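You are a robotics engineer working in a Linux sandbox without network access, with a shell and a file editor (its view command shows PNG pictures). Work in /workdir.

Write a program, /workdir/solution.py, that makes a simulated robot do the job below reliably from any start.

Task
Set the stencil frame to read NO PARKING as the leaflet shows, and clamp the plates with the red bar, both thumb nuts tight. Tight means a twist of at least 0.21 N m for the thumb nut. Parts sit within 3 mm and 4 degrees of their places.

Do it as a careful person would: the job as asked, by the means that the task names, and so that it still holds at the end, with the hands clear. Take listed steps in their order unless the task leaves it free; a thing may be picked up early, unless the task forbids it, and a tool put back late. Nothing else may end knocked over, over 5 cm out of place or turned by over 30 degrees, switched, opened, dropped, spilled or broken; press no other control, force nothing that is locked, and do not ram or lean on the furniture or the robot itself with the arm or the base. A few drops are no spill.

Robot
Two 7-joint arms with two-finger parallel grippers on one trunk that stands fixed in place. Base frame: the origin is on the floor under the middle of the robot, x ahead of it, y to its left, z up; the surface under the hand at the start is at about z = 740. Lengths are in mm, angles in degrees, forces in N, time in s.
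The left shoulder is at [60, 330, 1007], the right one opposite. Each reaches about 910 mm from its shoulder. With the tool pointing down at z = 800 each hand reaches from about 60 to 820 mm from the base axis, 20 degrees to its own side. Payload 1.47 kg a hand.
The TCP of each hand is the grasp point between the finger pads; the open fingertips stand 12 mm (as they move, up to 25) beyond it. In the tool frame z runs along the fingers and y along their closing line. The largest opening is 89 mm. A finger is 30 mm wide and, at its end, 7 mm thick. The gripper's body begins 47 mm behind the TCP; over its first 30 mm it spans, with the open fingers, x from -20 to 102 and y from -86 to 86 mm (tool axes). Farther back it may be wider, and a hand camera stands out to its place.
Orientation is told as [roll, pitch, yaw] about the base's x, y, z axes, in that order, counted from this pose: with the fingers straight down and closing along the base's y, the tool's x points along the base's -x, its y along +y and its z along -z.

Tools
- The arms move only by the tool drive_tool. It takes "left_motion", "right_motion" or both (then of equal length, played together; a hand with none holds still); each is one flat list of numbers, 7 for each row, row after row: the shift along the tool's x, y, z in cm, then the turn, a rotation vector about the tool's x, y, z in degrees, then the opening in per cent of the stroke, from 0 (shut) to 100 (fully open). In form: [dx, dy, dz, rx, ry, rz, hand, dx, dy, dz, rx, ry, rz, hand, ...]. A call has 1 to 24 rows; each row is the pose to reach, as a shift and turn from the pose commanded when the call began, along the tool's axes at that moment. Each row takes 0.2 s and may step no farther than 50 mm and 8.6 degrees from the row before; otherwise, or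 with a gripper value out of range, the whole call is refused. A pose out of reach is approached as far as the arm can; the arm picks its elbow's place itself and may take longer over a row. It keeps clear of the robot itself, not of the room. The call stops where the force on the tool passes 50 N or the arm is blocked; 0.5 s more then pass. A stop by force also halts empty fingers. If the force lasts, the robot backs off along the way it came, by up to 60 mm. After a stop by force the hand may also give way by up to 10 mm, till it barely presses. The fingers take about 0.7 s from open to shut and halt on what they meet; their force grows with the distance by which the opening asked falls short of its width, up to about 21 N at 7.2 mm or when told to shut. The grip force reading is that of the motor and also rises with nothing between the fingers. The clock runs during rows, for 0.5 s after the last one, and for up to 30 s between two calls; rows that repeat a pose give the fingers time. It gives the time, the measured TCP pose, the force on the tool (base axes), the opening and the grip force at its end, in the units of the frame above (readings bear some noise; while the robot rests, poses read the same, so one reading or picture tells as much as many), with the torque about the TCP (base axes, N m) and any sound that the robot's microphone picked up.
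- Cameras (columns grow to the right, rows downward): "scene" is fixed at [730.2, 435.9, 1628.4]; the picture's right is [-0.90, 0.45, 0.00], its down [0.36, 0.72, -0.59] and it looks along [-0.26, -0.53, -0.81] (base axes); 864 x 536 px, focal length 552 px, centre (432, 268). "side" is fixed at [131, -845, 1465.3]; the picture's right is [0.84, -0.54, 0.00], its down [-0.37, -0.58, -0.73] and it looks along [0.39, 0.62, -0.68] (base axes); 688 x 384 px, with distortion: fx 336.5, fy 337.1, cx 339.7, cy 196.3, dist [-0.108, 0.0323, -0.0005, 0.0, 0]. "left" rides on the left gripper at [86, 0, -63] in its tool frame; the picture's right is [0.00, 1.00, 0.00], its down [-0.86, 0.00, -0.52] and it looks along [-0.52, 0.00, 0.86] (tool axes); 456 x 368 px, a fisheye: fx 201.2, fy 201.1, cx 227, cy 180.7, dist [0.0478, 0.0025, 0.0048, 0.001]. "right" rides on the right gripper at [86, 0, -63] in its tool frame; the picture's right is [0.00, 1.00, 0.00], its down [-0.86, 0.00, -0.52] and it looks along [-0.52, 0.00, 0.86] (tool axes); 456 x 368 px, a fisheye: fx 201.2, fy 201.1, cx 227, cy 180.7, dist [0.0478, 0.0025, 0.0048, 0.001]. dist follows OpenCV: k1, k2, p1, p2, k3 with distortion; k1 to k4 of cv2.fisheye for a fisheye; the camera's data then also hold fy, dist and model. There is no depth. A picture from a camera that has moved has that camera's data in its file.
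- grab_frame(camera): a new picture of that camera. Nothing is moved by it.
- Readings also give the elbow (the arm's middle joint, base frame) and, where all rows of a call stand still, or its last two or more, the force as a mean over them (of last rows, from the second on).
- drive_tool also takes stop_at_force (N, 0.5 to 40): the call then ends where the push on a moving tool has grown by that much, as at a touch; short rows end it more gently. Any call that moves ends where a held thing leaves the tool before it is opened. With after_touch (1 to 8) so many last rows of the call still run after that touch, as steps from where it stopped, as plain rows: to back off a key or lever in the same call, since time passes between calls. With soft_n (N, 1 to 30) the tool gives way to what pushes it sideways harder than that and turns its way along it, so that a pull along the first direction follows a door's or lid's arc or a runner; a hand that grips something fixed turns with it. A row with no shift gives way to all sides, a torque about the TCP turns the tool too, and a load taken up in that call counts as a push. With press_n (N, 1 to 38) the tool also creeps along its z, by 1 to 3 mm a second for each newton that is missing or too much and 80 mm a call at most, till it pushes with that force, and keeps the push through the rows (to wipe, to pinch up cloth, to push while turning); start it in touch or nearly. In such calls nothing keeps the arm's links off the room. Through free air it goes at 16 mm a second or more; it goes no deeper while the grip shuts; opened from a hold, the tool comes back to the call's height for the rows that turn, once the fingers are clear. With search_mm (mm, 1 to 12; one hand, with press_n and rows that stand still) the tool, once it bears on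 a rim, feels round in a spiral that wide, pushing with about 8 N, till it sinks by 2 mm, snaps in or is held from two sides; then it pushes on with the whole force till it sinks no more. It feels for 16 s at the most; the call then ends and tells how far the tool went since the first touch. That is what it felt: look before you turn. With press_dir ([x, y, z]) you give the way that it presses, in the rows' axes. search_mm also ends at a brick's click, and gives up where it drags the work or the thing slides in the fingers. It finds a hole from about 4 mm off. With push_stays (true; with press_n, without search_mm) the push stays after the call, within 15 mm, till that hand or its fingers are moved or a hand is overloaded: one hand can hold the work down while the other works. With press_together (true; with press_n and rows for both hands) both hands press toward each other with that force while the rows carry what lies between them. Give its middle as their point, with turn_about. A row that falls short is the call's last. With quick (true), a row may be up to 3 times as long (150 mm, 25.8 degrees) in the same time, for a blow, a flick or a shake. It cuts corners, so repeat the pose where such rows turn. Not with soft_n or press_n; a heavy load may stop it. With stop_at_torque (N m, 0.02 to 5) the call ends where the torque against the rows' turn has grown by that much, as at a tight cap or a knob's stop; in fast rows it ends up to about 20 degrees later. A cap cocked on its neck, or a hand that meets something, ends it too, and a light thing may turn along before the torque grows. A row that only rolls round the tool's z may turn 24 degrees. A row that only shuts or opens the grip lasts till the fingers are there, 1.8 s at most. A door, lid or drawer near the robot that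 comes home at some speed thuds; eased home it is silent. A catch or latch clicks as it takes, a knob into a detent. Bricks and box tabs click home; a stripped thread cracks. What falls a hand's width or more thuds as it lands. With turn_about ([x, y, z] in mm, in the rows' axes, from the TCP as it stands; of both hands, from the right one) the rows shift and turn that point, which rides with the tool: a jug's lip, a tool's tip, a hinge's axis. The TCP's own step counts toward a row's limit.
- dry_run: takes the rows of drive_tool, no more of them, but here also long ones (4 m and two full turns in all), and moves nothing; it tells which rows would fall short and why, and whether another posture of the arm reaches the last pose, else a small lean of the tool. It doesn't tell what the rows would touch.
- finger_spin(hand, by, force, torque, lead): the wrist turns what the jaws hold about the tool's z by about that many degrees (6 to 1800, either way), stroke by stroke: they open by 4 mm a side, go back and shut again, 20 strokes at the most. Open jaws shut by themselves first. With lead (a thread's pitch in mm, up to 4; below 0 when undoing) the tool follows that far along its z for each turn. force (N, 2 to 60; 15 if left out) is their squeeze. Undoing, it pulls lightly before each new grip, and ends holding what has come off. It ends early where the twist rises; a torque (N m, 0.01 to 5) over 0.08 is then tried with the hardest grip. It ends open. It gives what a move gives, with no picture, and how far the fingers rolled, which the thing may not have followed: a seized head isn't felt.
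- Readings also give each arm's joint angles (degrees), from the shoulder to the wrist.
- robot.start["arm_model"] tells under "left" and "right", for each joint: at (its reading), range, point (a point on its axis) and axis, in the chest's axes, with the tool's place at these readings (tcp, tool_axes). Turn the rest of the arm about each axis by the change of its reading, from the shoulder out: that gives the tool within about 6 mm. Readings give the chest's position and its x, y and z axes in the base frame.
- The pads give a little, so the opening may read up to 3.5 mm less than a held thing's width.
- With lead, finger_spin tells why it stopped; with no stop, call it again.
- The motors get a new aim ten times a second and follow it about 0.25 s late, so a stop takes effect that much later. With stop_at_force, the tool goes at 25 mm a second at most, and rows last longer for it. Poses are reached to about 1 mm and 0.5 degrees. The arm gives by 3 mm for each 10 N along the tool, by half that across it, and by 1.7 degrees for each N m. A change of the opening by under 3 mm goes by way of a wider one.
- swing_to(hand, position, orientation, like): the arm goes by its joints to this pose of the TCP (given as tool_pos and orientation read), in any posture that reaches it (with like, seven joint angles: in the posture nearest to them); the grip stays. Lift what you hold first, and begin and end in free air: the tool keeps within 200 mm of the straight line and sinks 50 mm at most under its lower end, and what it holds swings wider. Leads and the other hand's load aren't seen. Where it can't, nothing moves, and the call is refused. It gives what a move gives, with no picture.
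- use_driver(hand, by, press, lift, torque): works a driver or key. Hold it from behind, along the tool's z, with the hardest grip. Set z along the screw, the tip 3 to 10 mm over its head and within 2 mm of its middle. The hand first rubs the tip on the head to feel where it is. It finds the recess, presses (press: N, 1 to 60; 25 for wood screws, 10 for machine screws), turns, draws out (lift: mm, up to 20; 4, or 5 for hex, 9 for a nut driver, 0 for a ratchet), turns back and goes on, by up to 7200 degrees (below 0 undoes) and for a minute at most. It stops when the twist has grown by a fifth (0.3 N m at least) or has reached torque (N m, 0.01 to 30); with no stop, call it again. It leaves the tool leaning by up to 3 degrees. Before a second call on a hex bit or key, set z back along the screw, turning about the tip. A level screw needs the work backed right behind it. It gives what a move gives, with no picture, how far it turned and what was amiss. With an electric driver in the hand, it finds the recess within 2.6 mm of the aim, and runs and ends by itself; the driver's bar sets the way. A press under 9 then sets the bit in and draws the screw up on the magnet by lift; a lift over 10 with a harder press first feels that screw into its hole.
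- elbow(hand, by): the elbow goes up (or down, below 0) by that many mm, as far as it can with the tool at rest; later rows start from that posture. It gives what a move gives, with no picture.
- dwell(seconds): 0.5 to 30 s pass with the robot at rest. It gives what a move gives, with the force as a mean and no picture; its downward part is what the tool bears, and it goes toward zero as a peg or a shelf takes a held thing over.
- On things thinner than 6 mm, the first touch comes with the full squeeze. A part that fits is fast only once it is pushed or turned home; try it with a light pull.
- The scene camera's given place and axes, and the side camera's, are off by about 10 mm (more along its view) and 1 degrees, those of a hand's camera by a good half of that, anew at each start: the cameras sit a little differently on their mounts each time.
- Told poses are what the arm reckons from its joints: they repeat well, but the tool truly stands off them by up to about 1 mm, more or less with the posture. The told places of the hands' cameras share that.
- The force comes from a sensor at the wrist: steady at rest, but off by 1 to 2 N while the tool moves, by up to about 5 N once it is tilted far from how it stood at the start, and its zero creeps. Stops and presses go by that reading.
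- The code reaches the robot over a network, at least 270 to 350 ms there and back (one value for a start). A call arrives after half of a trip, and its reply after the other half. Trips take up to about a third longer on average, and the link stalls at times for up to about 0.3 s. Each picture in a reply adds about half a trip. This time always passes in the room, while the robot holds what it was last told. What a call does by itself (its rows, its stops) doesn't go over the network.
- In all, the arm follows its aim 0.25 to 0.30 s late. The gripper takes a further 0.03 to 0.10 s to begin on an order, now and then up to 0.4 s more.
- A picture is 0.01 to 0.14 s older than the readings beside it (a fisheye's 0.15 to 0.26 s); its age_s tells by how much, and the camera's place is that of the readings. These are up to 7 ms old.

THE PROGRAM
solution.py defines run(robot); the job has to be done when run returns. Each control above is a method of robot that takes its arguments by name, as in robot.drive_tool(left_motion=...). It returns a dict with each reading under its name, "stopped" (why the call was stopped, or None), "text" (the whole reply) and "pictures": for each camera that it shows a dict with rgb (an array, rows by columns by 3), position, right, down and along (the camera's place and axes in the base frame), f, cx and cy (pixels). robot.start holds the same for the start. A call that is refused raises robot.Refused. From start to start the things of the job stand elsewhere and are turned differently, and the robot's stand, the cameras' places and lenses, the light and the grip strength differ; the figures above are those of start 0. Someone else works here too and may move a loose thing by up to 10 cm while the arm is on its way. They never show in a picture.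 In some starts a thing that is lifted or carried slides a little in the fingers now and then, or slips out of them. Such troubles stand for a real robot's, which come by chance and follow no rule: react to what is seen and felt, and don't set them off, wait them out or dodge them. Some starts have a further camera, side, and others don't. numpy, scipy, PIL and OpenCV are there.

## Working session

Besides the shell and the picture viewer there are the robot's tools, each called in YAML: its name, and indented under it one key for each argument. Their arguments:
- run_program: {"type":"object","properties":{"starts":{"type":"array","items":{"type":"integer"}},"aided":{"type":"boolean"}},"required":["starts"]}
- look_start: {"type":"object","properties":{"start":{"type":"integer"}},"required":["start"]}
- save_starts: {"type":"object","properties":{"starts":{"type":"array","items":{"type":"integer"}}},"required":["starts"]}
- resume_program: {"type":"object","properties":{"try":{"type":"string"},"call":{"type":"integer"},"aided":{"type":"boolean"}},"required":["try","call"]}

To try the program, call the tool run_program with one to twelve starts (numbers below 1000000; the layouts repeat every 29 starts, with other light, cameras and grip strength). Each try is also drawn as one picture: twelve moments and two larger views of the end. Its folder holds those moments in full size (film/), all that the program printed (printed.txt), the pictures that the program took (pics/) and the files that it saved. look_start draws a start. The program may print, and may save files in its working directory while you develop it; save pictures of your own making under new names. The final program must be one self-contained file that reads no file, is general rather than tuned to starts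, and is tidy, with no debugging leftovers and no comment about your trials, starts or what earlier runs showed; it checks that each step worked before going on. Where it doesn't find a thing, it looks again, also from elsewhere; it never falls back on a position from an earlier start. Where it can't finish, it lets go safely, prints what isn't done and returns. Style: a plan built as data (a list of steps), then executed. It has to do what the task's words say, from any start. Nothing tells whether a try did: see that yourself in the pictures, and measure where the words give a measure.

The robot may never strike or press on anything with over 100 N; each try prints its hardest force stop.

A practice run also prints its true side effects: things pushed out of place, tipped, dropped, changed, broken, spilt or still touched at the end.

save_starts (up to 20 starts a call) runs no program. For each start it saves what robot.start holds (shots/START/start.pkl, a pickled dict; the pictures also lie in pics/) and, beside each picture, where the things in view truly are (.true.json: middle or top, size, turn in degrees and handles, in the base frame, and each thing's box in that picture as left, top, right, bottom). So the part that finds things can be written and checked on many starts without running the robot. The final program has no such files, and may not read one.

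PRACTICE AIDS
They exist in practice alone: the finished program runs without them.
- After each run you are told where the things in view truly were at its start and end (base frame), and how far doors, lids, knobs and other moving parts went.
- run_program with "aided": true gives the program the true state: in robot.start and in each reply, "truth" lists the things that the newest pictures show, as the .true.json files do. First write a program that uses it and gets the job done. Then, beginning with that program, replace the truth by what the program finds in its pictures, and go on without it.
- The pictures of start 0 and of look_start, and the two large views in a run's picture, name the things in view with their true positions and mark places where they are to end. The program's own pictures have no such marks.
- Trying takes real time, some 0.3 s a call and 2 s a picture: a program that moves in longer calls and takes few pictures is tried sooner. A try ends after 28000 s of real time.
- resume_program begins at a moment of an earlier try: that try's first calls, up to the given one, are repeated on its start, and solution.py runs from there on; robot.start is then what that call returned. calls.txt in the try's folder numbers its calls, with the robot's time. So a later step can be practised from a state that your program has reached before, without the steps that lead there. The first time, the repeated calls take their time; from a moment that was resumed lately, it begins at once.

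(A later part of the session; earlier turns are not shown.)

```bash
cd /workdir; ls; wc -l src/*; cat dev/mk.sh; ls runs | tail -20; sed -n 105,220p runs/039_*/log.txt | cut -c1-220
```

```text
bak
dev
pics
runs
shots
solution.py
src
start0
v
  651 src/a_see.py
  275 src/b_move.py
  639 src/c_job.py
 1565 total
#!/bin/bash
# mk.sh final | mk.sh [resume-tuple [explore-file]]
cd /workdir
cat src/a_see.py src/b_move.py src/c_job.py > dev/prog.py
if [ "$1" = final ]; then cp dev/prog.py solution.py; else (cat dev/prog.py; sed "s/@RESUME@/${1:-None}/" dev/wrap.py; [ -n "$2" ] && cat $2) > solution.py; fi
python3 -c "import solution" 
037_start29017
037_start29018
037_start29019
037_start29020
037_start29021
037_start29022
037_start29023
038_start123457
038_start246813
038_start29024
038_start29025
038_start29026
038_start29027
038_start29028
038_start381920
038_start477001
038_start613377
038_start750218
038_start908642
039_start381920
   fit NUT 0.00 d[ 0. -0.  0.  0.  0. -0.] at[570.03 334.94 740.     0.     0.    60.59]
   fit NUT 0.00 d[ 0. -0.  0.  0.  0. -0.] at[570.03 334.94 740.     0.     0.    60.59]
   fit NUT 0.00 d[ 0. -0.  0.  0.  0. -0.] at[570.03 334.94 740.     0.     0.    60.59]
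   fit NUT 0.28 d[ 13.3   12.72 -24.25 -46.09 -70.56  -1.21] at[565.48 352.78 715.75 -79.4  -57.14 107.77]
   fit NUT 0.00 d[ 0. -0.  0.  0.  0. -0.] at[570.03 334.94 740.     0.     0.    60.59]
   fit NUT 0.00 d[ 0. -0.  0.  0.  0. -0.] at[570.03 334.94 740.     0.     0.    60.59]
   fit NUT 0.28 d[ 13.3   12.72 -24.25 -46.09 -70.56  -1.21] at[565.48 352.78 715.75 -79.4  -57.14 107.77]
set the first nut on its stud: the part does not lie where it was seen
  c252 t538.0 drive lift>move>follow l [569.9, 334.7, 829.8] [0.0, -0.1, -164.4] F[-0.1, 0.0, -0.7] T[0.01, -0.01, 0.0] o41.8/0.1 q[ -1  18   0 118   0  44  15] 
   miss l [-0.05 -0.21 -0.12 -0.02 -0.07  0.01]
  c253 t539.1 elbow explore>recover>raise_elbow l [569.8, 334.7, 830.0] [0.0, -0.1, -164.4] F[-0.4, 0.2, -0.8] T[-0.02, -0.07, 0.01] o41.8/0.1 q[ -1  18   0 118   0  44  15] 
   TEXT left hand out of reach, approached as far as the arm can: row 1
  c254 t540.3 elbow explore>recover>raise_elbow r [389.3, -511.4, 909.8] [0.2, 0.2, -148.9] F[0.2, 0.2, 0.2] T[-0.04, 0.03, 0.0] o31.7/0.0 q[-10 -15 -18 142  -6  52 -56] 
   TEXT right hand out of reach, approached as far as the arm can: row 1
  c255 t542.0 drive go>travel>follow l [569.0, 344.7, 826.0] [0.3, -5.1, -161.2] F[-0.5, 0.3, -0.9] T[-0.04, -0.07, 0.01] o41.8/0.1 q[ -2  21   0 113   2  51  15] 
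   miss l [-0.53  0.92 -0.23  0.3  -0.1   0.08]
  c256 view 7 left pick
  c257 t545.5 drive go>travel>follow l [570.1, 343.8, 816.4] [0.0, -5.3, -91.2] F[-0.7, -0.2, -0.7] T[0.02, -0.1, 0.01] o41.8/0.1 q[  6  20  -9 118  12  43  77] 
   miss l [ 0.57  0.02  0.17  0.   -0.3   0.08]
  c258 view 8 left pick
   fit NUT 0.41 d[ 7.96  5.87 -0.18  0.    0.    0.  ] at[569.54 348.88 745.21   0.     0.    52.94]
   fit NUT 0.91 d[-0.79 -0.32  0.39 -1.15  2.12 -0.  ] at[569.32 338.63 746.25 -24.9   38.2   51.85]
   fit NUT 0.91 d[-0.76 -0.31  0.39 -1.13  2.04 -0.  ] at[569.33 338.64 746.23 -24.85  38.13  51.9 ]
   fit NUT 0.91 d[-0.8  -0.32  0.39 -1.16  2.14 -0.  ] at[569.32 338.62 746.25 -24.92  38.22  51.84]
   fit NUT 0.53 d[-3.3  -2.73 -2.45 -8.09  9.52 -0.05] at[569.73 344.6  742.76  -8.17   9.49  52.2 ]
   fit NUT 0.90 d[ -8.13  -5.84   0.73 -25.3   35.14  -0.05] at[569.3  338.87 745.94 -28.85  33.81  43.94]
   fit NUT 0.93 d[ -8.21  -5.88   0.83 -25.51  35.52  -0.02] at[569.28 338.78 746.04 -29.16  34.15  43.78]
  c259 t552.6 drive pick>take>lower l [569.9, 345.0, 772.2] [-0.5, -8.7, -91.9] F[-0.7, 0.4, -0.7] T[-0.07, -0.11, 0.02] o41.8/0.1 q[  2  26  -7 117  18  40  70] 
   miss l [ 0.06 -0.09  0.05  0.1   0.11 -0.13]
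  c260 t554.1 drive pick>take>set_grip l [569.8, 345.0, 772.2] [-0.5, -8.7, -91.9] F[-0.8, 0.5, -0.6] T[-0.09, -0.11, 0.03] o27.7/28.4 q[  2  26  -7 117  18  40  70] 
   miss l [-0.05 -0.07  0.05  0.09  0.09 -0.11]
  c261 t555.6 drive lift>move>follow l [569.9, 345.1, 817.4] [-0.6, -8.7, -91.9] F[-0.7, 0.3, -1.2] T[-0.06, -0.1, 0.02] o27.7/27.8 q[  3  21  -8 117  16  46  72] 
   miss l [ 0.06  0.04  0.24 -0.02  0.08 -0.1 ]
  c262 t558.0 drive go>travel>follow l [570.4, 321.5, 810.2] [-0.2, 37.2, -90.1] F[-0.8, 0.5, -0.5] T[0.01, -0.15, -0.04] o27.7/27.8 q[ 36  30 -24 112 -30  55 125] 
   miss l [ 0.4   0.27  0.22 -0.2   0.07 -0.1 ]
  c263 t559.7 drive stand_up>move>follow l [569.9, 321.0, 779.8] [-0.2, 37.1, -90.1] F[-0.5, 0.3, -0.6] T[0.05, -0.11, -0.01] o27.7/28.1 q[ 35  34 -23 112 -30  51 126] 
   miss l [-0.1  -0.23 -0.18 -0.2  -0.03 -0.1 ]
  c264 t562.7 drive fetch>stand_up>lower l [569.8, 320.9, 768.6] [-0.2, 37.1, -90.1] F[-0.7, 0.0, -0.1] T[0.04, -0.1, -0.01] o27.7/27.8 q[ 35  35 -23 111 -30  50 127] STOP stopped in row 11 (left hand): touch
   miss l [-0.2  -0.33 13.62 -0.2  -0.03 -0.1 ]
  c265 t564.2 drive stand_up>let_go>set_grip l [569.8, 320.9, 768.6] [-0.2, 37.1, -90.1] F[-0.6, 0.1, -0.4] T[0.06, -0.12, -0.02] o41.8/0.0 q[ 35  35 -23 111 -30  50 127] 
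   miss l [-0.17 -0.28 -0.02 -0.17 -0.02 -0.08]
  c266 t565.8 drive lift>move>follow l [569.4, 321.5, 813.7] [-0.2, 37.1, -90.2] F[-0.6, 0.2, -0.2] T[0.03, -0.11, -0.01] o41.8/0.0 q[ 36  29 -24 112 -30  55 124] 
   miss l [-0.54  0.36  0.08 -0.14 -0.02 -0.17]
  c267 t569.1 drive go>travel>follow l [570.1, 334.5, 814.5] [0.1, -0.1, -163.1] F[-0.8, 0.4, -0.3] T[-0.06, -0.13, 0.0] o41.8/0.1 q[ -1  20   0 118   0  42  16] 
   miss l [ 0.37 -0.16 -0.5   0.1  -0.1   0.01]
  c268 view 9 left pick
   fit NUT 0.94 d[ 1.12 -0.25  0.01 -0.01 -0.   -0.  ] at[570.48 335.53 740.01  -0.01  -0.    61.89]
  c269 t572.7 drive pick>take>lower l [571.2, 335.7, 770.2] [0.1, 0.0, -163.0] F[-0.2, 0.3, -0.6] T[-0.03, -0.02, 0.01] o41.8/0.0 q[ -1  25   0 119   0  36  16] 
   miss l [ 0.72  0.17  0.19  0.1  -0.01  0.11]
  c270 t574.4 drive pick>take>set_grip l [570.9, 335.7, 769.8] [0.1, 0.0, -163.0] F[-0.7, 0.1, -0.8] T[-0.01, -0.11, 0.02] o27.4/27.8 q[ -1  25   0 119   0  36  16] 
   miss l [ 0.31  0.14 -0.24  0.08 -0.01  0.09]
  c271 t575.8 drive lift>move>follow l [570.3, 336.0, 815.0] [0.1, -0.1, -163.0] F[-0.5, 0.1, -1.0] T[0.0, -0.08, 0.01] o27.4/27.5 q[ -1  20   0 118   0  42  16] 
   miss l [-0.33  0.42 -0.01  0.07 -0.1   0.08]
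  c272 t577.7 drive go>travel>follow l [523.3, 246.4, 831.3] [0.1, 0.0, 174.9] F[-0.5, 0.3, -1.0] T[-0.04, -0.08, 0.01] o27.4/28.1 q[  4  12   7 127  -2  42   6] 
   miss l [ 0.51 -0.37  0.51  0.    0.01 -0.01]
  c273 view 10 left carry
   fit NUT 0.93 d[-0.34  0.79  0.06  0.6   0.84  0.  ] at[521.84 246.97 801.25   0.58   0.91  39.79]
   fit NUT 0.93 d[-0.35  0.79  0.07  0.59  0.85  0.  ] at[521.84 246.97 801.25   0.57   0.92  39.79]
   fit NUT 0.93 d[-0.34  0.78  0.07  0.59  0.84  0.  ] at[521.85 246.97 801.25   0.57   0.91  39.79]
   fit BAR 0.94 d[-1.28 -1.37 -0.09 -0.   -0.07 -0.09] at[514.37 -22.85 746.41  -0.    -0.07 -91.49]
   fit FRAME 0.96 d[0.53 1.17 1.33 0.01 0.04 0.04] at[549.82 -24.31 741.33   0.01   0.04 -91.45]
   fit FRAME 0.96 d[0.53 1.18 1.34 0.01 0.04 0.04] at[549.83 -24.31 741.34   0.01   0.04 -91.45]
  c274 t579.6 drive thread_nut>move>follow l [523.1, 247.5, 814.7] [0.1, 1.0, 175.0] F[-0.4, -0.1, -0.8] T[0.03, -0.08, 0.01] o27.4/28.1 q[  4  13   6 129  -2  37   7] 
   miss l [ 0.01  0.47 -0.4   0.17 -0.01  0.09]
  c275 t583.7 drive set_nut>thread_nut>lower l [523.2, 247.0, 804.3] [0.1, 1.0, 175.0] F[-1.0, 0.4, -0.6] T[-0.03, -0.11, 0.01] o27.4/28.2 q[  4  14   6 129  -3  36   7] STOP stopped in row 16 (left hand): touch
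   miss l [ 0.11 -0.03  5.9   0.17 -0.01  0.09]
  c276 t586.2 drive set_nut>thread_nut>press l [522.8, 247.5, 798.6] [0.0, 0.8, 174.9] F[-7.7, 1.1, 8.8] T[0.03, 0.03, 0.01] o27.4/27.5 q[  4  15   6 129  -3  35   7] 
   miss l [-0.31  0.47 -5.7   0.05 -0.21 -0.02]
  c277 t615.7 finge set_nut>thread_nut>spin l [522.7, 247.1, 797.7] [-1.7, 0.0, 84.6] F[-0.5, 0.1, -1.0] T[0.0, -0.09, 0.0] o41.0/0.0 q[-16  16  26 130 -13  34 -76] 
   TEXT fingers rolled: 450.0 | strokes: 4
  c278 t617.0 drive thread_nut>let_go>set_grip l [522.7, 247.1, 797.7] [-1.7, 0.0, 84.6] F[-0.6, 0.1, -0.9] T[0.0, -0.11, 0.0] o41.0/0.0 q[-16  16  26 130 -13  34 -76] 
   miss l [0. 0. 0. 0. 0. 0.]
  c279 t618.4 drive lift>move>follow l [522.9, 246.2, 842.6] [-1.8, 0.0, 84.6] F[-0.8, 0.5, -0.6] T[-0.07, -0.12, 0.0] o41.0/0.0 q[-18  10  28 128  -8  41 -79] 
   miss l [ 0.2 -0.9 -0.1 -0.1  0.  -0. ]
  c280 t621.9 drive go>travel>follow l [522.5, 248.1, 823.6] [-0.1, -0.4, 175.2] F[-0.7, 0.4, -0.4] T[-0.05, -0.11, 0.0] o41.0/0.0 q[ -6  13  17 127  -6  41   9] 
   miss l [ 0.39  0.18 -0.26 -0.1  -0.4   0.26]
  c281 view 11 left set_nut
   fit BAR 0.98 d[-0.73 -1.4  -0.08 -0.01 -0.06 -0.18] at[514.33 -23.39 746.42  -0.01  -0.06 -91.58]
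   fit FRAME 0.93 d[-0.14  1.44  1.17  0.01  0.06  0.17] at[550.06 -24.24 741.17   0.01   0.06 -91.41]
   fit FRAME 0.93 d[-0.15  1.43  1.18  0.01  0.06  0.17] at[550.05 -24.24 741.18   0.01   0.06 -91.41]
   fit NUT 0.97 d[ 0.08  0.17 -0.86 -0.04  0.05 -0.  ] at[522.52 247.65 768.01  -0.04   0.05  -0.  ]
result True
STEP 16 x
  c282 t625.1 drive go>travel>follow r [385.6, -289.5, 814.8] [-0.1, 0.0, -164.9] F[0.4, 0.0, 0.5] T[-0.02, 0.04, -0.01] o41.8/0.2 q[  3 -10   4 157   2  34  -9] 
   miss r [-0.4  0.5 -0.2 -0.1  0.   0.1]
  c283 view 12 right pick
   fit NUT 0.97 d[-1.52 -1.12  0.02  0.   -0.01  0.  ] at[ 384.48 -291.12  740.02    0.     -0.01   -0.  ]
  c284 t628.7 drive pick>take>lower r [384.7, -291.2, 770.6] [-0.1, 0.0, -164.9] F[0.3, 0.1, 0.4] T[-0.01, 0.03, 0.0] o41.8/0.1 q[  3  -2   4 158   0  23  -9] 
   miss r [ 0.22 -0.07  0.58 -0.1  -0.01  0.1 ]
  c285 t630.4 drive pick>take>set_grip r [384.2, -291.4, 770.0] [-0.1, 0.0, -164.9] F[0.3, 0.1, 0.4] T[-0.03, 0.05, 0.0] o27.4/28.2 q[  3  -2   4 158   0  23  -9] 
   miss r [-0.31 -0.26 -0.11 -0.09 -0.01  0.09]
  c286 t631.8 drive lift>move>follow r [383.9, -291.3, 815.8] [-0.1, 0.0, -164.9] F[0.3, 0.3, 0.2] T[-0.06, 0.04, -0.01] o27.4/27.4 q[  3 -11   4 157   2  34  -9] 
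   miss r [-0.56 -0.12  0.71 -0.07 -0.    0.07]
  c287 t633.5 drive go>travel>follow r [509.0, -295.3, 830.8] [-0.2, 0.2, -175.5] F[0.1, 0.3, 0.2] T[-0.05, 0.01, -0.01] o27.4/28.3 q[  2   8   3 132   0  40   0] 
   miss r [ 0.24 -0.14 -0.18 -0.1   0.21 -0.06]
  c288 view 13 right carry
   fit NUT 0.98 d[-0.21 -0.82 -0.05 -0.1   0.49 -0.  ] at[ 508.96 -296.04  801.04    0.03    0.33  -10.61]
   fit NUT 0.98 d[-0.21 -0.82 -0.05 -0.12  0.49 -0.  ] at[ 508.95 -296.05  801.04    0.02    0.33  -10.61]
   fit NUT 0.98 d[-0.21 -0.82 -0.05 -0.11  0.48 -0.  ] at[ 508.96 -296.05  801.04    0.03    0.32  -10.61]
   fit BAR 0.94 d[ 0.32 -0.77 -0.16 -0.01  0.12 -0.08] at[514.94 -24.47 746.34  -0.01   0.12 -91.48]
   fit FRAME 0.84 d[0.47 0.34 0.21 0.01 0.01 0.04] at[549.55 -25.81 740.21   0.01   0.01 -91.44]
   fit FRAME 0.89 d[ 0.41  0.39  0.37  0.04 -0.01  0.03] at[549.6  -25.76 740.37   0.04  -0.01 -91.44]
  c289 t635.5 drive thread_nut>move>follow r [507.9, -295.2, 814.0] [-0.2, 0.5, -175.5] F[0.4, 0.4, 0.3] T[-0.07, 0.06, -0.01] o27.4/28.2 q[  2  10   3 133   0  37   0] 
   miss r [-0.32 -0.08 -0.16 -0.13  0.01 -0.06]
  c290 t640.1 drive set_nut>thread_nut>lower r [507.5, -295.3, 798.7] [-0.1, 0.4, -175.4] F[-1.5, -0.2, 1.1] T[-0.07, 0.07, 0.02] o27.4/27.8 q[  2  12   3 133  -1  34   0] STOP stopped in row 19 (right hand): touch
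   miss r [-0.72 -0.18  0.98 -0.03 -0.09  0.04]
  c291 t669.7 finge set_nut>thread_nut>spin r [508.5, -295.3, 797.7] [-0.3, 0.2, 94.4] F[0.2, 0.4, 0.3] T[-0.06, 0.02, -0.01] o41.0/0.0 q[ 13  13  -9 133   3  34  88] 
   TEXT fingers rolled: 450.0 | strokes: 4
  c292 t671.0 drive thread_nut>let_go>set_grip r [508.5, -295.3, 797.7] [-0.3, 0.2, 94.4] F[0.3, 0.3, 0.4] T[-0.04, 0.05, -0.01] o41.0/0.2 q[ 13  13  -9 133   3  34  88] 
   miss r [0. 0. 0. 0. 0. 0.]
  c293 t672.6 drive lift>move>follow r [507.7, -295.2, 842.7] [-0.5, 0.2, 94.3] F[0.3, 0.0, 0.3] T[-0.02, 0.06, -0.02] o41.0/0.0 q[ 14   6  -9 132   1  41  89] 
   miss r [-0.8  0.1  0.  -0.2  0.  -0.1]
  c294 t676.1 drive go>travel>follow r [507.3, -295.8, 824.1] [-0.1, 0.2, -175.7] F[0.0, -0.1, 0.4] T[0.01, 0.0, 0.0] o41.0/0.0 q[  6   9  -2 132   1  39   0] 
   miss r [-0.44  0.18  0.44 -0.1   0.2  -0.06]
  c295 view 14 right set_nut
   fit BAR 1.00 d[ 0.23 -0.86 -0.16 -0.01  0.11 -0.18] at[514.85 -24.37 746.34  -0.01   0.1  -91.58]
```

```bash
cd /workdir; cat src/c_job.py
```

```text
# ----------------------------------------------------------------------------------------- the job

HOVER = 45.0
TRIES = 12
SIGHT_ERROR = 2.0
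SPOT_RADIUS = 63.0
NUT_SEAT_HEIGHT = TABLE + 23.0
SNUG, TIGHT = 0.1, 0.3  # N m
RIGHTING_LEANS = range(-35, 56, 10)
NUDGES = (0, 1.3, -1.3, 2.6, -2.6, 3.9, -3.9)  # along the text, to feel for a plate's pocket

# Places to look from: ahead of the frame, to the arm's own side of it, height, winding of the wrist.
NEAR_LOOKOUTS = [(20, 270, 260, 35), (10, 70, 190, 80), (-10, 240, 140, 180), (10, 380, 190, 270)]
FAR_LOOKOUTS = [(130, 420, 200, 35), (30, 60, 200, 35), (0, 430, 200, 270), (-60, 300, 200, 180)]


@dataclass
class Grasp:
    hold: np.ndarray  # the tool's pose in the part's axes
    opening: float
    slack: tuple  # how far the part may slide in the fingers
    direct: bool  # whether the part can be fitted in this grasp, not only fetched
    cost: float
    kind: tuple  # the same for all grasps that put the fingertips in the same places


def grasp_at(point, yaw, lean, opening, slack, direct=True, cost=0):
    """A grasp with the lowest corners of the fingertips level with this point of the part."""
    sine = np.sin(np.radians(lean))
    tips = pose(point, (0, 0, yaw)) @ pose((-8 * sine, 0, 13 * abs(sine)))
    hold = tips @ pose(turn=(0, lean, 0)) @ DOWN @ pose((0, 0, -fingertip(0)))
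    return Grasp(hold, opening, slack, direct, cost + 0.4 * abs(lean), (point, yaw % 180))


def plate_grasps():
    """A plate is taken by its tab: on its faces, on its ends or, where room is short, by a corner or the top."""
    on_faces, on_ends = (5, 0.5, 5, 0.5, 8, 0.3), (0.5, 5, 5, 8, 0.5, 3)
    for yaw, lean in product((0, 180), range(-25, 46, 5)):  # a positive lean raises the camera
        yield grasp_at((0, TAB_Y, 8), yaw, lean, 22, on_faces)
        yield grasp_at((0, TAB_Y, 4), yaw + 90, lean, 52, on_ends, direct=False)
        if lean % 20 == 0:
            yield grasp_at((0, TAB_Y, 11), yaw, lean, 10, on_faces, cost=35)
            yield from (grasp_at((x, TAB_Y, 8), yaw, lean, 16, on_faces, direct=False, cost=35) for x in (-19, 19))


GRASPS = {
    PLATE: list(plate_grasps()),
    NUT: [grasp_at((0, 0, 5), yaw, lean, 42, (3, 3, 0.3, 1, 1, 0.1), direct=not lean)
          for yaw in range(0, 360, 15) for lean in (0, -20, 20)],
}
BAR_GRASPS = {side: [grasp_at((-side * x, 0, 7), 90 - side * 90, lean, 34, (10, 3, 1, 1, 0.3, 1))
                     for x in range(125, 246, 15) for lean in range(-20, 21, 10)] for side in (-1, 1)}


def righting_grasps(where):
    """Leaning grasps of a toppled nut at this pose, each with the attitude that the opposite lean gives it."""
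    tilt, knob = tilt_of(where), (where @ KNOB)[:3, 3]
    heading = np.degrees(np.arctan2(where[1, 2], where[0, 2]))
    depth = np.interp(tilt, (0, 60, 120, 180), (8, 10, 10, 3))
    for yaw, sense, lean in product([heading] if tilt < 160 else range(0, 360, 30), (1, -1), RIGHTING_LEANS):
        level = pose(knob, (0, 0, yaw))
        grasp = grasp_at((-5 * np.sign(lean), 0, -depth), 0, lean, 42, ANYHOW)
        hold = inv(where) @ level @ pose(turn=(0, 0, 90 - 90 * sense)) @ grasp.hold
        turn = abs(lean - np.clip(lean - sense * tilt, RIGHTING_LEANS[0], RIGHTING_LEANS[-1]))
        attitude = pose(turn=(0, -turn, 0)) @ inv(level) @ where
        yield replace(grasp, hold=hold, cost=grasp.cost + tilt - turn, kind=(sense, lean // 30)), attitude


def rightwards(bar):
    """Of the two poses that describe how the bar lies, the one whose x points to the robot's right."""
    return bar if bar[1, 0] < 0 else bar @ pose(turn=(0, 0, 180))


def spanning(left, right):
    """The pose of the bar with its holes at these points."""
    along = unit(right - left)
    across = unit(np.cross((0, 0, 1), along))
    result = pose((left + right) / 2)
    result[:3, :3] = np.c_[along, across, np.cross(along, across)]
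    return result


class Job:
    def __init__(self, robot):
        self.hands = Hands(robot)
        self.arms = self.hands.arms
        self.frame = None
        self.leaflet = None
        self.loose = []
        self.fitted = {}
        self.sources = {}  # where each loaded hand stood as it took its part

    # ---- what stands where

    def screens(self, *but):
        """The (pose, boxes) pairs of all that may hide a part or stand in a finger's way."""
        parts = [part for part in [*self.loose, *self.fitted.values()] if part not in but]
        return [(part.pose, part.shape.boxes) for part in parts]

    def fixed_screens(self):
        fitted = [(part.pose, part.shape.boxes) for part in self.fitted.values()]
        return [(self.leaflet, LEAFLET.boxes), (self.frame, FRAME.screens), *fitted]

    def lies_free(self, part):
        """Whether the part lies flat on the table, clear of the frame."""
        rim = np.c_[part.shape.edges[:, :3], np.zeros(len(part.shape.edges))]
        flat = laid_flat(part.pose)
        return norm(offset(flat, part.pose)) < 2 and clearance(flat, rim, [(self.frame, FRAME.boxes)]) > 0

    def other(self, arm):
        return next(other for other in self.arms if other is not arm)

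    def arm_for(self, where):
        """The arm on whose side of the frame's middle this place lies."""
        return max(self.arms, key=lambda arm: arm.side * (where[1, 3] - self.frame[1, 3]))

    def tall_things(self, arm):
        things = [(self.other(arm).pose, [((-60, 105), (-75, 75), (-330, 25))])]
        if self.leaflet is not None:
            things.append((self.leaflet, [((-215, 215), (0, 300), (-175, 0))]))
        return things

    def roomy(self, arm, places):
        """Those of these tool poses that the arm reaches with room to spare."""
        balls, things = hand_balls(arm.grip), self.tall_things(arm)[1:]
        return [place for place in places if arm.reaches(place) and clearance(place, balls, things) > 20]

    def lookout(self, arm, ahead, aside, height, winding):
        x, y, _ = self.frame[:3, 3]
        return arm.upright((max(x, 410) + ahead, y + arm.side * aside, TABLE + height), winding)

    def facing_frame(self, arm, place):
        """The upright tool pose at this place that has the camera most nearly over the frame."""
        mark = self.frame @ pose((0.97 * placed(inv(self.frame), place)[0], 50, 0))
        tools = [arm.upright(place, winding) for winding in range(35, 330, 5)]
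        return min(tools, key=lambda tool: apart(tool @ CAMERA_MOUNT, mark))

    def park(self, arm):
        place = arm.upright((390, self.frame[1, 3] / 2 + arm.side * 500, TABLE + 170), 120)
        if apart(arm.pose, place) > 25:
            self.hands.travel(arm, place, self.tall_things(arm))

    def go(self, arm, target, load=()):
        other = self.other(arm)
        if min(other.side * (other.pose[1, 3] - where[1, 3]) for where in (arm.pose, target)) < 380:
            self.park(other)
        self.hands.travel(arm, target, self.tall_things(arm), load)

    def notice(self, views, near=None):
        """Enter the loose parts that these views show."""
        screens = self.fixed_screens()
        found = find_plates(views, screens, near) + find_nuts(views, screens, near)
        if "bar" not in self.fitted and not any(part.name == "bar" for part in self.loose):
            found += find_bar(views, screens)
        for part in found:
            def same(other):
                return other.shape is part.shape and apart(other.pose, part.pose) < 20
            if not any(map(same, self.fitted.values())):
                self.loose = [other for other in self.loose if not same(other)] + [part]

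    def seek(self, name):
        """The loose parts of this name; looks round if none is known."""
        lookouts = [(arm, place) for places in (FAR_LOOKOUTS, NEAR_LOOKOUTS) for arm in self.arms for place in places]
        views = []
        while not any(part.name == name for part in self.loose):
            require(lookouts, "the part is nowhere to be seen")
            arm, place = lookouts.pop(0)
            arm.grip = FULL_OPENING
            self.go(arm, self.lookout(arm, *place))
            views.append(self.hands.look(arm))
            self.notice(views)
        return [part for part in self.loose if part.name == name]

    def note_fitted(self, key, part, where):
        self.loose.remove(part)
        self.fitted[key], part.pose = part, where

    def look_round(self, arm, near):
        """Look from higher up at a place where a part has gone missing."""
        azimuth, distance = arm.stance(near @ DOWN)[:2]
        winding = np.clip(arm.stance(arm.pose)[3], 35, 325)
        distances = np.arange(np.clip(distance, 300, 640), 280, -20)
        places = [arm.pose_at(azimuth, shorter, TABLE + 170, winding) for shorter in distances]
        arm.grip = FULL_OPENING
        self.go(arm, [*self.roomy(arm, places), places[-1]][0])
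        self.notice([self.hands.look(arm)], near)

    def frame_in(self, view, held=None, where=None):
        """The frame's pose as this view shows it past a held part; takes note if the frame has shifted."""
        screens = self.screens(held, *(part for part in self.fitted.values() if part.shape is not NUT))
        screens += [(where, held.shape.boxes)] if held else []
        guess = self.frame
        if "bar" in self.fitted:
            guess = laid_flat(fit(BAR, self.frame @ BAR_SEAT, [view], LYING, 20, screens).pose @ inv(BAR_SEAT))
        found = best_of(fit(assembly(self.fitted), guess, [view], NUDGED, span, screens) for span in (4, 10))
        if found.support < 0.6:
            found = max(found, find_frame(view, LYING, self.frame, self.fitted, screens),
                        key=lambda other: other.support - apart(other.pose, self.frame) / 500)
            require(found.support > 0.5, "the frame is not where it was")
        seen = laid_flat(found.pose)
        drift = apart(seen @ inv(self.frame) @ view.camera, view.camera)
        shift = between(self.frame, seen, 1 - SIGHT_ERROR / max(drift, SIGHT_ERROR)) @ inv(self.frame)
        self.frame = shift @ self.frame
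        for part in self.fitted.values():
            part.pose = shift @ part.pose
        return found.pose

    # ---- picking and carrying

    def awkwardness(self, arm, grasp, where, obstacles):
        """How badly the hand stands when it holds a part at this pose; infinite if it cannot."""
        tool, balls = where @ grasp.hold, hand_balls(grasp.opening)
        if not (arm.reaches(tool) and arm.reaches(raised(tool, HOVER))):
            return np.inf
        room = clearance(tool, balls, self.tall_things(arm)[1:])
        if room <= 0 or np.min(placed(tool, balls[:, :3])[:, 2] - balls[:, 3]) < TABLE:
            return np.inf
        stretch, winding = arm.stretch(tool), arm.stance(tool)[3]
        excesses = [0.3 * (stretch - 600), 0.2 * (190 - stretch), 0.2 * (abs(winding - 180) - 120),
                    0.7 * (20 - arm.wrist_bend(tool)), 0.5 * (30 - room), 8 * (5 - clearance(tool, balls, obstacles)),
                    0.03 * arm.side * (self.frame[1, 3] - tool[1, 3])]
        return grasp.cost + sum(max(0.0, excess) for excess in excesses)

    def best_way(self, part, start, goal, direct=True):
        """The easiest way to bring a part from one pose to another: cost, arm, grasp and last pose."""
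        obstacles = self.screens(part) + [(self.frame, FRAME.boxes)]
        facing = {arm: self.facing_frame(arm, goal[:3, 3]) for arm in self.arms}
        ways = [(np.inf, None, None, goal)]
        for arm, grasp in product(self.arms, GRASPS[part.shape]):
            cost = self.awkwardness(arm, grasp, start, obstacles) if grasp.direct or not direct else np.inf
            if cost < np.inf:
                end = goal
                if part.shape is NUT:
                    end = pose(goal[:3, 3], (0, 0, yaw_of(facing[arm]) - yaw_of(grasp.hold)))
                cost += self.awkwardness(arm, grasp, end, [] if direct else obstacles)
                cost += 40 * part.failed.count(grasp.kind) if start is part.pose else 0
                windings = [arm.stance(tool)[3] for tool in (arm.pose, start @ grasp.hold, end @ grasp.hold)]
                ways.append((cost + 0.01 * np.abs(np.diff(windings)).sum(), arm, grasp, end))
        return min(ways, key=lambda way: way[0])

    def free_spots(self, part, goal):
        """A few free spots on the table that are handy for a part on its way to a goal."""
        obstacles = self.screens(part) + [(self.frame, FRAME.boxes)] + self.tall_things(self.arms[0])[1:]
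        steps = product(range(-120, 241, 20), range(-450, 451, 30))
        spots = [on_table(*(self.frame[:2, 3] + step), 0) for step in steps]
        spots = [spot for spot in spots if clearance(spot, np.zeros((1, 4)), obstacles) > SPOT_RADIUS]
        shoulders = [pose(self.arm_for(where).shoulder) for where in (part.pose, goal)]
        spots.sort(key=lambda spot: max(520, *(apart(spot, shoulder) for shoulder in shoulders))
                   + 0.1 * apart(spot, part.pose))
        return [spot @ pose(turn=(0, 0, yaw)) for spot, yaw in product(spots[:12:2], range(0, 360, 45))]

    def best_stopover(self, part, goal):
        """The easiest way to a free spot from which the part can be taken on to its goal."""
        ways = [(np.inf, None, None, goal)]
        for spot in self.free_spots(part, goal):
            cost, arm, grasp, stop = self.best_way(part, part.pose, spot, direct=False)
            if cost < min(way[0] for way in ways):
                ways.append((cost + self.best_way(part, stop, goal)[0], arm, grasp, stop))
        return min(ways, key=lambda way: way[0])

    def best_righting(self, nut):
        """The easiest way to turn a toppled nut towards upright over a free spot."""
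        obstacles = self.screens(nut) + [(self.frame, FRAME.boxes)]
        spots = self.free_spots(nut, nut.pose)
        ways = [(np.inf, None, None, nut.pose)]
        for arm, (grasp, attitude) in product(self.arms, righting_grasps(nut.pose)):
            cost = self.awkwardness(arm, grasp, nut.pose, obstacles) + 40 * nut.failed.count(grasp.kind)
            if cost + grasp.cost < min(way[0] for way in ways):
                stops = [raised(spot, 30) @ attitude for spot in spots]
                ways += [(cost + self.awkwardness(arm, grasp, stop, obstacles), arm, grasp, stop) for stop in stops]
        return min(ways, key=lambda way: way[0])

    def confirm(self, part, views):
        """Measure a loose part from close by; gives whether it is the same and about where it was."""
        found = IDENTIFY[part.shape](part.pose, views, self.fixed_screens())
        if found is None:
            self.loose.remove(part)
            self.look_round(views[0].arm, part.pose)
            return False
        if found.name != part.name or norm(offset(part.pose, found.pose)) > 12:
            self.loose[self.loose.index(part)] = found
            return False
        part.pose = found.pose
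        return True

    def take(self, targets):
        """Sink onto these grasps, shut the fingers and lift."""
< truncated lines 290-334 >
...op = self.best_righting(nut)
        require(arm, "no hand can take the nut where it lies")
        self.pick(arm, nut, grasp)
        self.go(arm, raised(stop, HOVER - 15) @ grasp.hold)
        self.hands.move({arm: stop @ grasp.hold}, step=10)
        self.hands.lower({arm: raised(stop, -25) @ grasp.hold})
        nut.pose = arm.pose @ inv(grasp.hold)
        self.let_go([arm], grasp.opening)
        require(not nut.is_toppled_nut(), "the nut has to be turned further")
        nut.pose = laid_flat(nut.pose)

    def fetch(self, name, goal):
        """Pick a part up in a grasp that suits its goal, moving it closer first if there is none."""
        side = self.arm_for(goal).side
        part = min(self.seek(name), key=lambda part: (self.lies_free(part), -side * part.pose[1, 3]))
        if part.is_toppled_nut():
            self.stand_up(part)
        cost, arm, grasp, end = self.best_way(part, part.pose, goal)
        if cost > 30:
            detour, helper, first_grasp, stop = self.best_stopover(part, goal)
            if detour + 15 < cost:
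                _, held = self.carry(helper, part, first_grasp, self.pick(helper, part, first_grasp), stop)
                self.hands.move({helper: raised(stop, 10) @ inv(held)})
                self.hands.lower({helper: raised(stop, -3) @ inv(held)})
                self.let_go([helper], first_grasp.opening)
                cost, arm, grasp, end = self.best_way(part, part.pose, goal)
        require(arm, "no hand can take the part where it lies")
        return arm, part, grasp, self.pick(arm, part, grasp), end

    def bring_back(self):
        """Bring the held part back over the place where it was taken."""
        targets = {arm: raised(source, HOVER) for arm, source in self.sources.items()}
        self.hands.lift(targets, max(2, *(target[2, 3] - arm.pose[2, 3] for arm, target in targets.items())))
        if len(targets) == 1:
            self.go(*targets.popitem())
        else:
            self.hands.move(targets, step=15)

    def recover(self):
        """Set down whatever the hands hold, where it came from if they can, and raise them."""
        if self.sources and all(arm.holds_something() for arm in self.sources):
            with suppress(Trouble):
                self.bring_back()
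        self.sources = {}
        loaded = [arm for arm in self.arms if arm.holds_something()]
        if loaded:
            self.hands.lower({arm: raised(arm.pose, TABLE + fingertip(0) + 3 - arm.pose[2, 3]) for arm in loaded})
            self.hands.set_grip(loaded, max(arm.opening for arm in loaded) + 14)
        for arm in self.arms:
            if arm.pose[2, 3] < TABLE + 85:
                self.hands.lift([arm], TABLE + 90 - arm.pose[2, 3])
            self.hands.raise_elbow(arm)

    # ---- the steps

    def locate_frame(self):
        for x, y, winding in ((430, 300, 35), (430, 200, 90), (460, 220, 55)):
            fits = []
            for arm in self.arms:
                self.hands.swing(arm, arm.upright((x, arm.side * y, TABLE + 260), winding))
            for arm in self.arms:
                fits.append(find_frame(self.hands.look(arm), UNCALIBRATED))
            if min(found.support for found in fits) > 0.5 and norm(offset(fits[0].pose, fits[1].pose)) < 45:
                self.frame = laid_flat(between(fits[0].pose, fits[1].pose, 0.5))
                return
        raise Trouble("the frame is nowhere to be seen")

    def survey(self):
        """Calibrate the hand cameras on the frame, and find the leaflet and the parts."""
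        views, frames = [], []
        for arm in self.arms:
            arm.mount = CAMERA_MOUNT
        self.locate_frame()
        for arm in self.arms:
            self.park(self.other(arm))
            for lookout in NEAR_LOOKOUTS:
                self.hands.swing(arm, self.lookout(arm, *lookout))
                views.append(self.hands.look(arm))
            found = calibrate(arm, [view for view in views if view.arm is arm], self.frame)
            require(found.support > 0.65, "the pictures of the frame disagree")
            frames.append(found.pose)
            self.frame = between(frames[0], frames[-1], 0.5)
        require(apart(*frames) < 4, "the two cameras disagree")
        leaflet = find_leaflet(views)
        require(leaflet.support > 0.4, "the leaflet is nowhere to be seen")
        self.leaflet = leaflet.pose
        self.notice(views)

    def feel_for_pocket(self, arm, goal, held):
        """Set the held plate down here and there till it sinks between the dividers."""
        def touch_down(nudge):
            seat = goal @ pose((nudge, 0, 0)) @ inv(held)
            self.hands.move({arm: raised(seat, 11)}, step=10)
            self.hands.lower({arm: raised(seat, -3)})
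            return arm.pose[2, 3] - seat[2, 3]

        heights = []
        for nudge in NUDGES:
            heights.append(touch_down(nudge))
            if heights[-1] < 2 or np.ptp(heights) > 3:
                break
        if heights[-1] > min(heights) + 2:
            touch_down(NUDGES[np.argmin(heights)])

    def inspect(self, indices):
        """Read and measure these plates in the frame from two places; any that is amiss counts as loose again."""
        middle = np.clip(np.mean(indices), 2, len(TEXT) - 3)
        arm = self.arm_for(self.frame @ pocket(middle))
        arm.grip = FULL_OPENING
        views, frames = [], []
        for step in (-1, 1):
            self.go(arm, self.facing_frame(arm, placed(self.frame @ pocket(middle + step), (0, -70, 110))))
            views.append(self.hands.look(arm))
            frames.append(self.frame_in(views[-1]))
        for view, frame in zip(views, frames):
            view.tool = self.frame @ inv(frame) @ view.tool
        for index in indices:
            plate = self.fitted.pop(index)
            if pocket_shows(TEXT[index], plate.pose, views, self.fixed_screens()):
                self.fitted[index] = plate
            else:
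                self.loose.append(plate)

    def set_plate(self, index):
        """Lay the right plate into this pocket unless it has one."""
        if index in self.fitted:
            return
        arm, plate, grasp, held, goal = self.fetch(TEXT[index], self.frame @ pocket(index))
        beside = [goal @ pose((shift, 0, 0)) for shift in (45, 30, 15) if held[0, 0] < 0]
        beside = [where for where in beside if arm.reaches(raised(where, HOVER) @ inv(held))]
        view, held = self.carry(arm, plate, grasp, held, [*beside, goal][0])
        plate.pose = goal = self.frame_in(view, plate, view.tool @ held) @ pocket(index)
        self.hands.move({arm: raised(goal, 38) @ inv(held)})
        self.feel_for_pocket(arm, goal, held)
        self.let_go([arm], 14)

        seated = pocket_shows(TEXT[index], goal, [self.hands.look(arm)], self.fixed_screens())
        self.note_fitted(index, plate, self.frame @ pocket(index))
        if not seated:
            self.inspect([index])
        require(index in self.fitted, "the plate does not lie in its pocket")

    def check_text(self):
        """Read the plates in the frame, and set again those that are amiss."""
        for index in range(len(TEXT)):
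            self.set_plate(index)
        self.inspect(range(5))
        self.inspect(range(5, len(TEXT)))
        require(len(self.fitted) == len(TEXT), "a plate is amiss")

    def pick_bar(self, bar):
        """Both hands take the bar, each with its camera over one hole; gives their poses in its axes."""
        bar.pose, goal = rightwards(bar.pose), rightwards(self.frame @ BAR_SEAT)
        obstacles = self.screens(bar) + [(self.frame, FRAME.boxes)]
        grasps, views = {}, []
        for arm in self.arms:
            costs = [self.awkwardness(arm, grasp, bar.pose, obstacles) + self.awkwardness(arm, grasp, goal, [])
                     + 0.1 * abs(abs((grasp.hold @ CAMERA_MOUNT)[0, 3]) - STUD_X) for grasp in BAR_GRASPS[arm.side]]
            require(min(costs) < np.inf, "the bar is out of reach")
            grasps[arm] = BAR_GRASPS[arm.side][np.argmin(costs)]
        for arm in sorted(self.arms, key=lambda arm: arm.side * (arm.pose[1, 3] - self.frame[1, 3])):
            arm.grip = grasps[arm].opening
            self.hands.travel(arm, raised(bar.pose @ grasps[arm].hold, HOVER), self.tall_things(arm))
            views.append(self.hands.look(arm))
        require(self.confirm(bar, views), "the bar does not lie where it was seen")
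        self.take({arm: bar.pose @ grasp.hold for arm, grasp in grasps.items()})
        return {arm: inv(bar.pose) @ source for arm, source in self.sources.items()}

    def lay_bar(self):
        bar = self.seek("bar")[0]
        holds = self.pick_bar(bar)
        beside = rightwards(self.frame @ BAR_SEAT @ pose((0, -40, HOVER - 3)))
        way = paced(lambda share: between(raised(bar.pose, HOVER), beside, share), step=25, turn=2)
        self.hands.follow({arm: [where @ hold for where in way] for arm, hold in holds.items()})

        holes, studs = [], []
        for arm in self.arms:
            view = self.hands.look(arm)
            found = fit(BAR, view.tool @ inv(holds[arm]), [view], BAR_GRASPS[arm.side][0].slack)
            require(found.support > 0.5, "the bar is no longer in the fingers")
            frame = self.frame_in(view, bar, found.pose)
            holes.append(placed(found.pose, (-arm.side * STUD_X, 0, 0)))
            studs.append(placed(rightwards(frame @ BAR_SEAT), (-arm.side * STUD_X, 0, 0)))
        goal = spanning(*studs)
        seats = {arm: goal @ inv(spanning(*holes)) @ arm.pose for arm in self.arms}

        def over_seats(height):
            return {arm: raised(seat, height) for arm, seat in seats.items()}

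        def gap():
            return max(arm.pose[2, 3] - seat[2, 3] for arm, seat in seats.items())

        self.hands.move(over_seats(42), step=15)
        self.hands.move(over_seats(35))
        self.hands.lower(over_seats(-3), force=8)
        if gap() > 20:
            self.hands.wiggle(self.arms, 3.5)
            self.hands.lower(over_seats(-3), force=8)
        require(gap() < 20, "the bar does not go over the studs")
        self.let_go(self.arms, 32)

        found = fit(BAR, goal, [self.hands.look(arm) for arm in self.arms], LYING, 4)
        bar.pose = found.pose
        require(found.support > 0.6 and apart(found.pose, goal) < 4, "the bar does not lie on the plates")
        self.note_fitted("bar", bar, self.frame @ BAR_SEAT)

    def thread_nut(self, side):
        arm, nut, grasp, held, goal = self.fetch("nut", self.frame @ stud(side))
        view, held = self.carry(arm, nut, grasp, held, raised(goal, -20))
        goal[:3, 3] = (self.frame_in(view, nut, view.tool @ held) @ stud(side))[:3, 3]

        def depth():
            require(arm.holds_something(), "the nut is no longer in the fingers")
            return -offset(goal, arm.pose @ held)[2]

        doubt = norm((held @ grasp.hold)[:3, 3])  # a nut that has slid aside may as well have slid up or down
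        self.hands.move({arm: raised(goal, 7 + doubt) @ inv(held)}, step=10)
        self.hands.lower({arm: raised(goal, -8 - doubt) @ inv(held)}, step=1)
        sunk = depth() + 4
        for search in ({}, {"search_mm": 6}):
            if depth() < min(sunk, 4.5 + doubt):
                self.hands.press(arm, **search)
        require(depth() > min(sunk, 3), "the nut does not go on the stud")
        self.note_fitted(("nut", side), nut, arm.pose @ held)
        self.sources = {}
        self.hands.spin(arm, 450, SNUG)
        self.let_go([arm], grasp.opening)

    def set_nut(self, side):
        """Put a nut on this stud unless it has one, and measure it; gives the tool pose to turn it in."""
        if ("nut", side) not in self.fitted:
            self.thread_nut(side)
        nut, grasp = self.fitted["nut", side], GRASPS[NUT][0]
        arm = self.arm_for(nut.pose)
        arm.grip = grasp.opening
        self.go(arm, raised(self.facing_frame(arm, (nut.pose @ grasp.hold)[:3, 3]), 25))
        view = self.hands.look(arm)
        x, y, _ = (self.frame_in(view) @ stud(side))[:3, 3]
        found = fit(NUT, pose((x, y, nut.pose[2, 3])), [view], (0.3, 0.3, 10, 0.3, 0.3, 0.1))
        if found.support < 0.3:
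            del self.fitted["nut", side]
            self.look_round(arm, nut.pose)
        require(found.support > 0.6 and norm(found.pose[:2, 3] - (x, y)) < 3, "the nut is not on its stud")
        nut.pose = pose(found.pose[:3, 3])
        return arm, nut, self.facing_frame(arm, (nut.pose @ grasp.hold)[:3, 3])

    def turn_nut(self, side, torque, play=-np.inf):
        """Screw a nut down till it takes this torque, or has only this much play over the bar."""
        resists = False
        for _ in range(6):
            arm, nut, tool = self.set_nut(side)
            gap = nut.pose[2, 3] - NUT_SEAT_HEIGHT
            if resists or gap < play + 0.5:
                require(gap < 2, "the nut binds above the bar")
                return
            require(not self.hands.lower({arm: tool}, step=5), "the fingers met something")
            resists = self.hands.spin(arm, min(900, 360 * (gap - play) / THREAD_PITCH), torque)
            self.hands.lift([arm], 25)
        raise Trouble("the nut does not go down")

    def withdraw(self):
        for arm in self.arms:
            self.hands.lift([arm], 40)
            self.park(arm)


# The studs stand beyond the plates, so a nut that bears alone would lever the bar's other end up.
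PLAN = [
    ("find the frame and the parts", Job.survey),
    *((f"set plate {index + 1}, '{letter}'", Job.set_plate, index) for index, letter in enumerate(TEXT)),
    ("check the text", Job.check_text),
    ("lay the bar over the studs", Job.lay_bar),
    ("set the first nut on its stud", Job.set_nut, -1),
    ("run the first nut down", Job.turn_nut, -1, SNUG, 0.7),
    ("set the second nut on its stud", Job.set_nut, 1),
    ("run the second nut down", Job.turn_nut, 1, SNUG),
    ("tighten the first nut", Job.turn_nut, -1, TIGHT),
    ("tighten the second nut", Job.turn_nut, 1, TIGHT),
    ("check that the first nut is still tight", Job.turn_nut, -1, TIGHT),
    ("check that the second nut is still tight", Job.turn_nut, 1, TIGHT),
    ("take the hands away", Job.withdraw),
]


def carry_out(job, title, action, *arguments):
    """Try a step till it works; gives whether it did."""
    for _ in range(TRIES):
        try:
            action(job, *arguments)
            return True
        except Trouble as trouble:
            print(f"{title}: {trouble}")
        try:
            job.recover()
        except Trouble as trouble:
            print(f"letting go: {trouble}")
    return False


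def run(robot):
    job = Job(robot)
    for number, step in enumerate(PLAN):
        if not carry_out(job, *step):
            print("Not done:", "; ".join(title for title, *_ in PLAN[number:]))
            return
    print(f"The frame reads {TEXT} and is clamped.")
```

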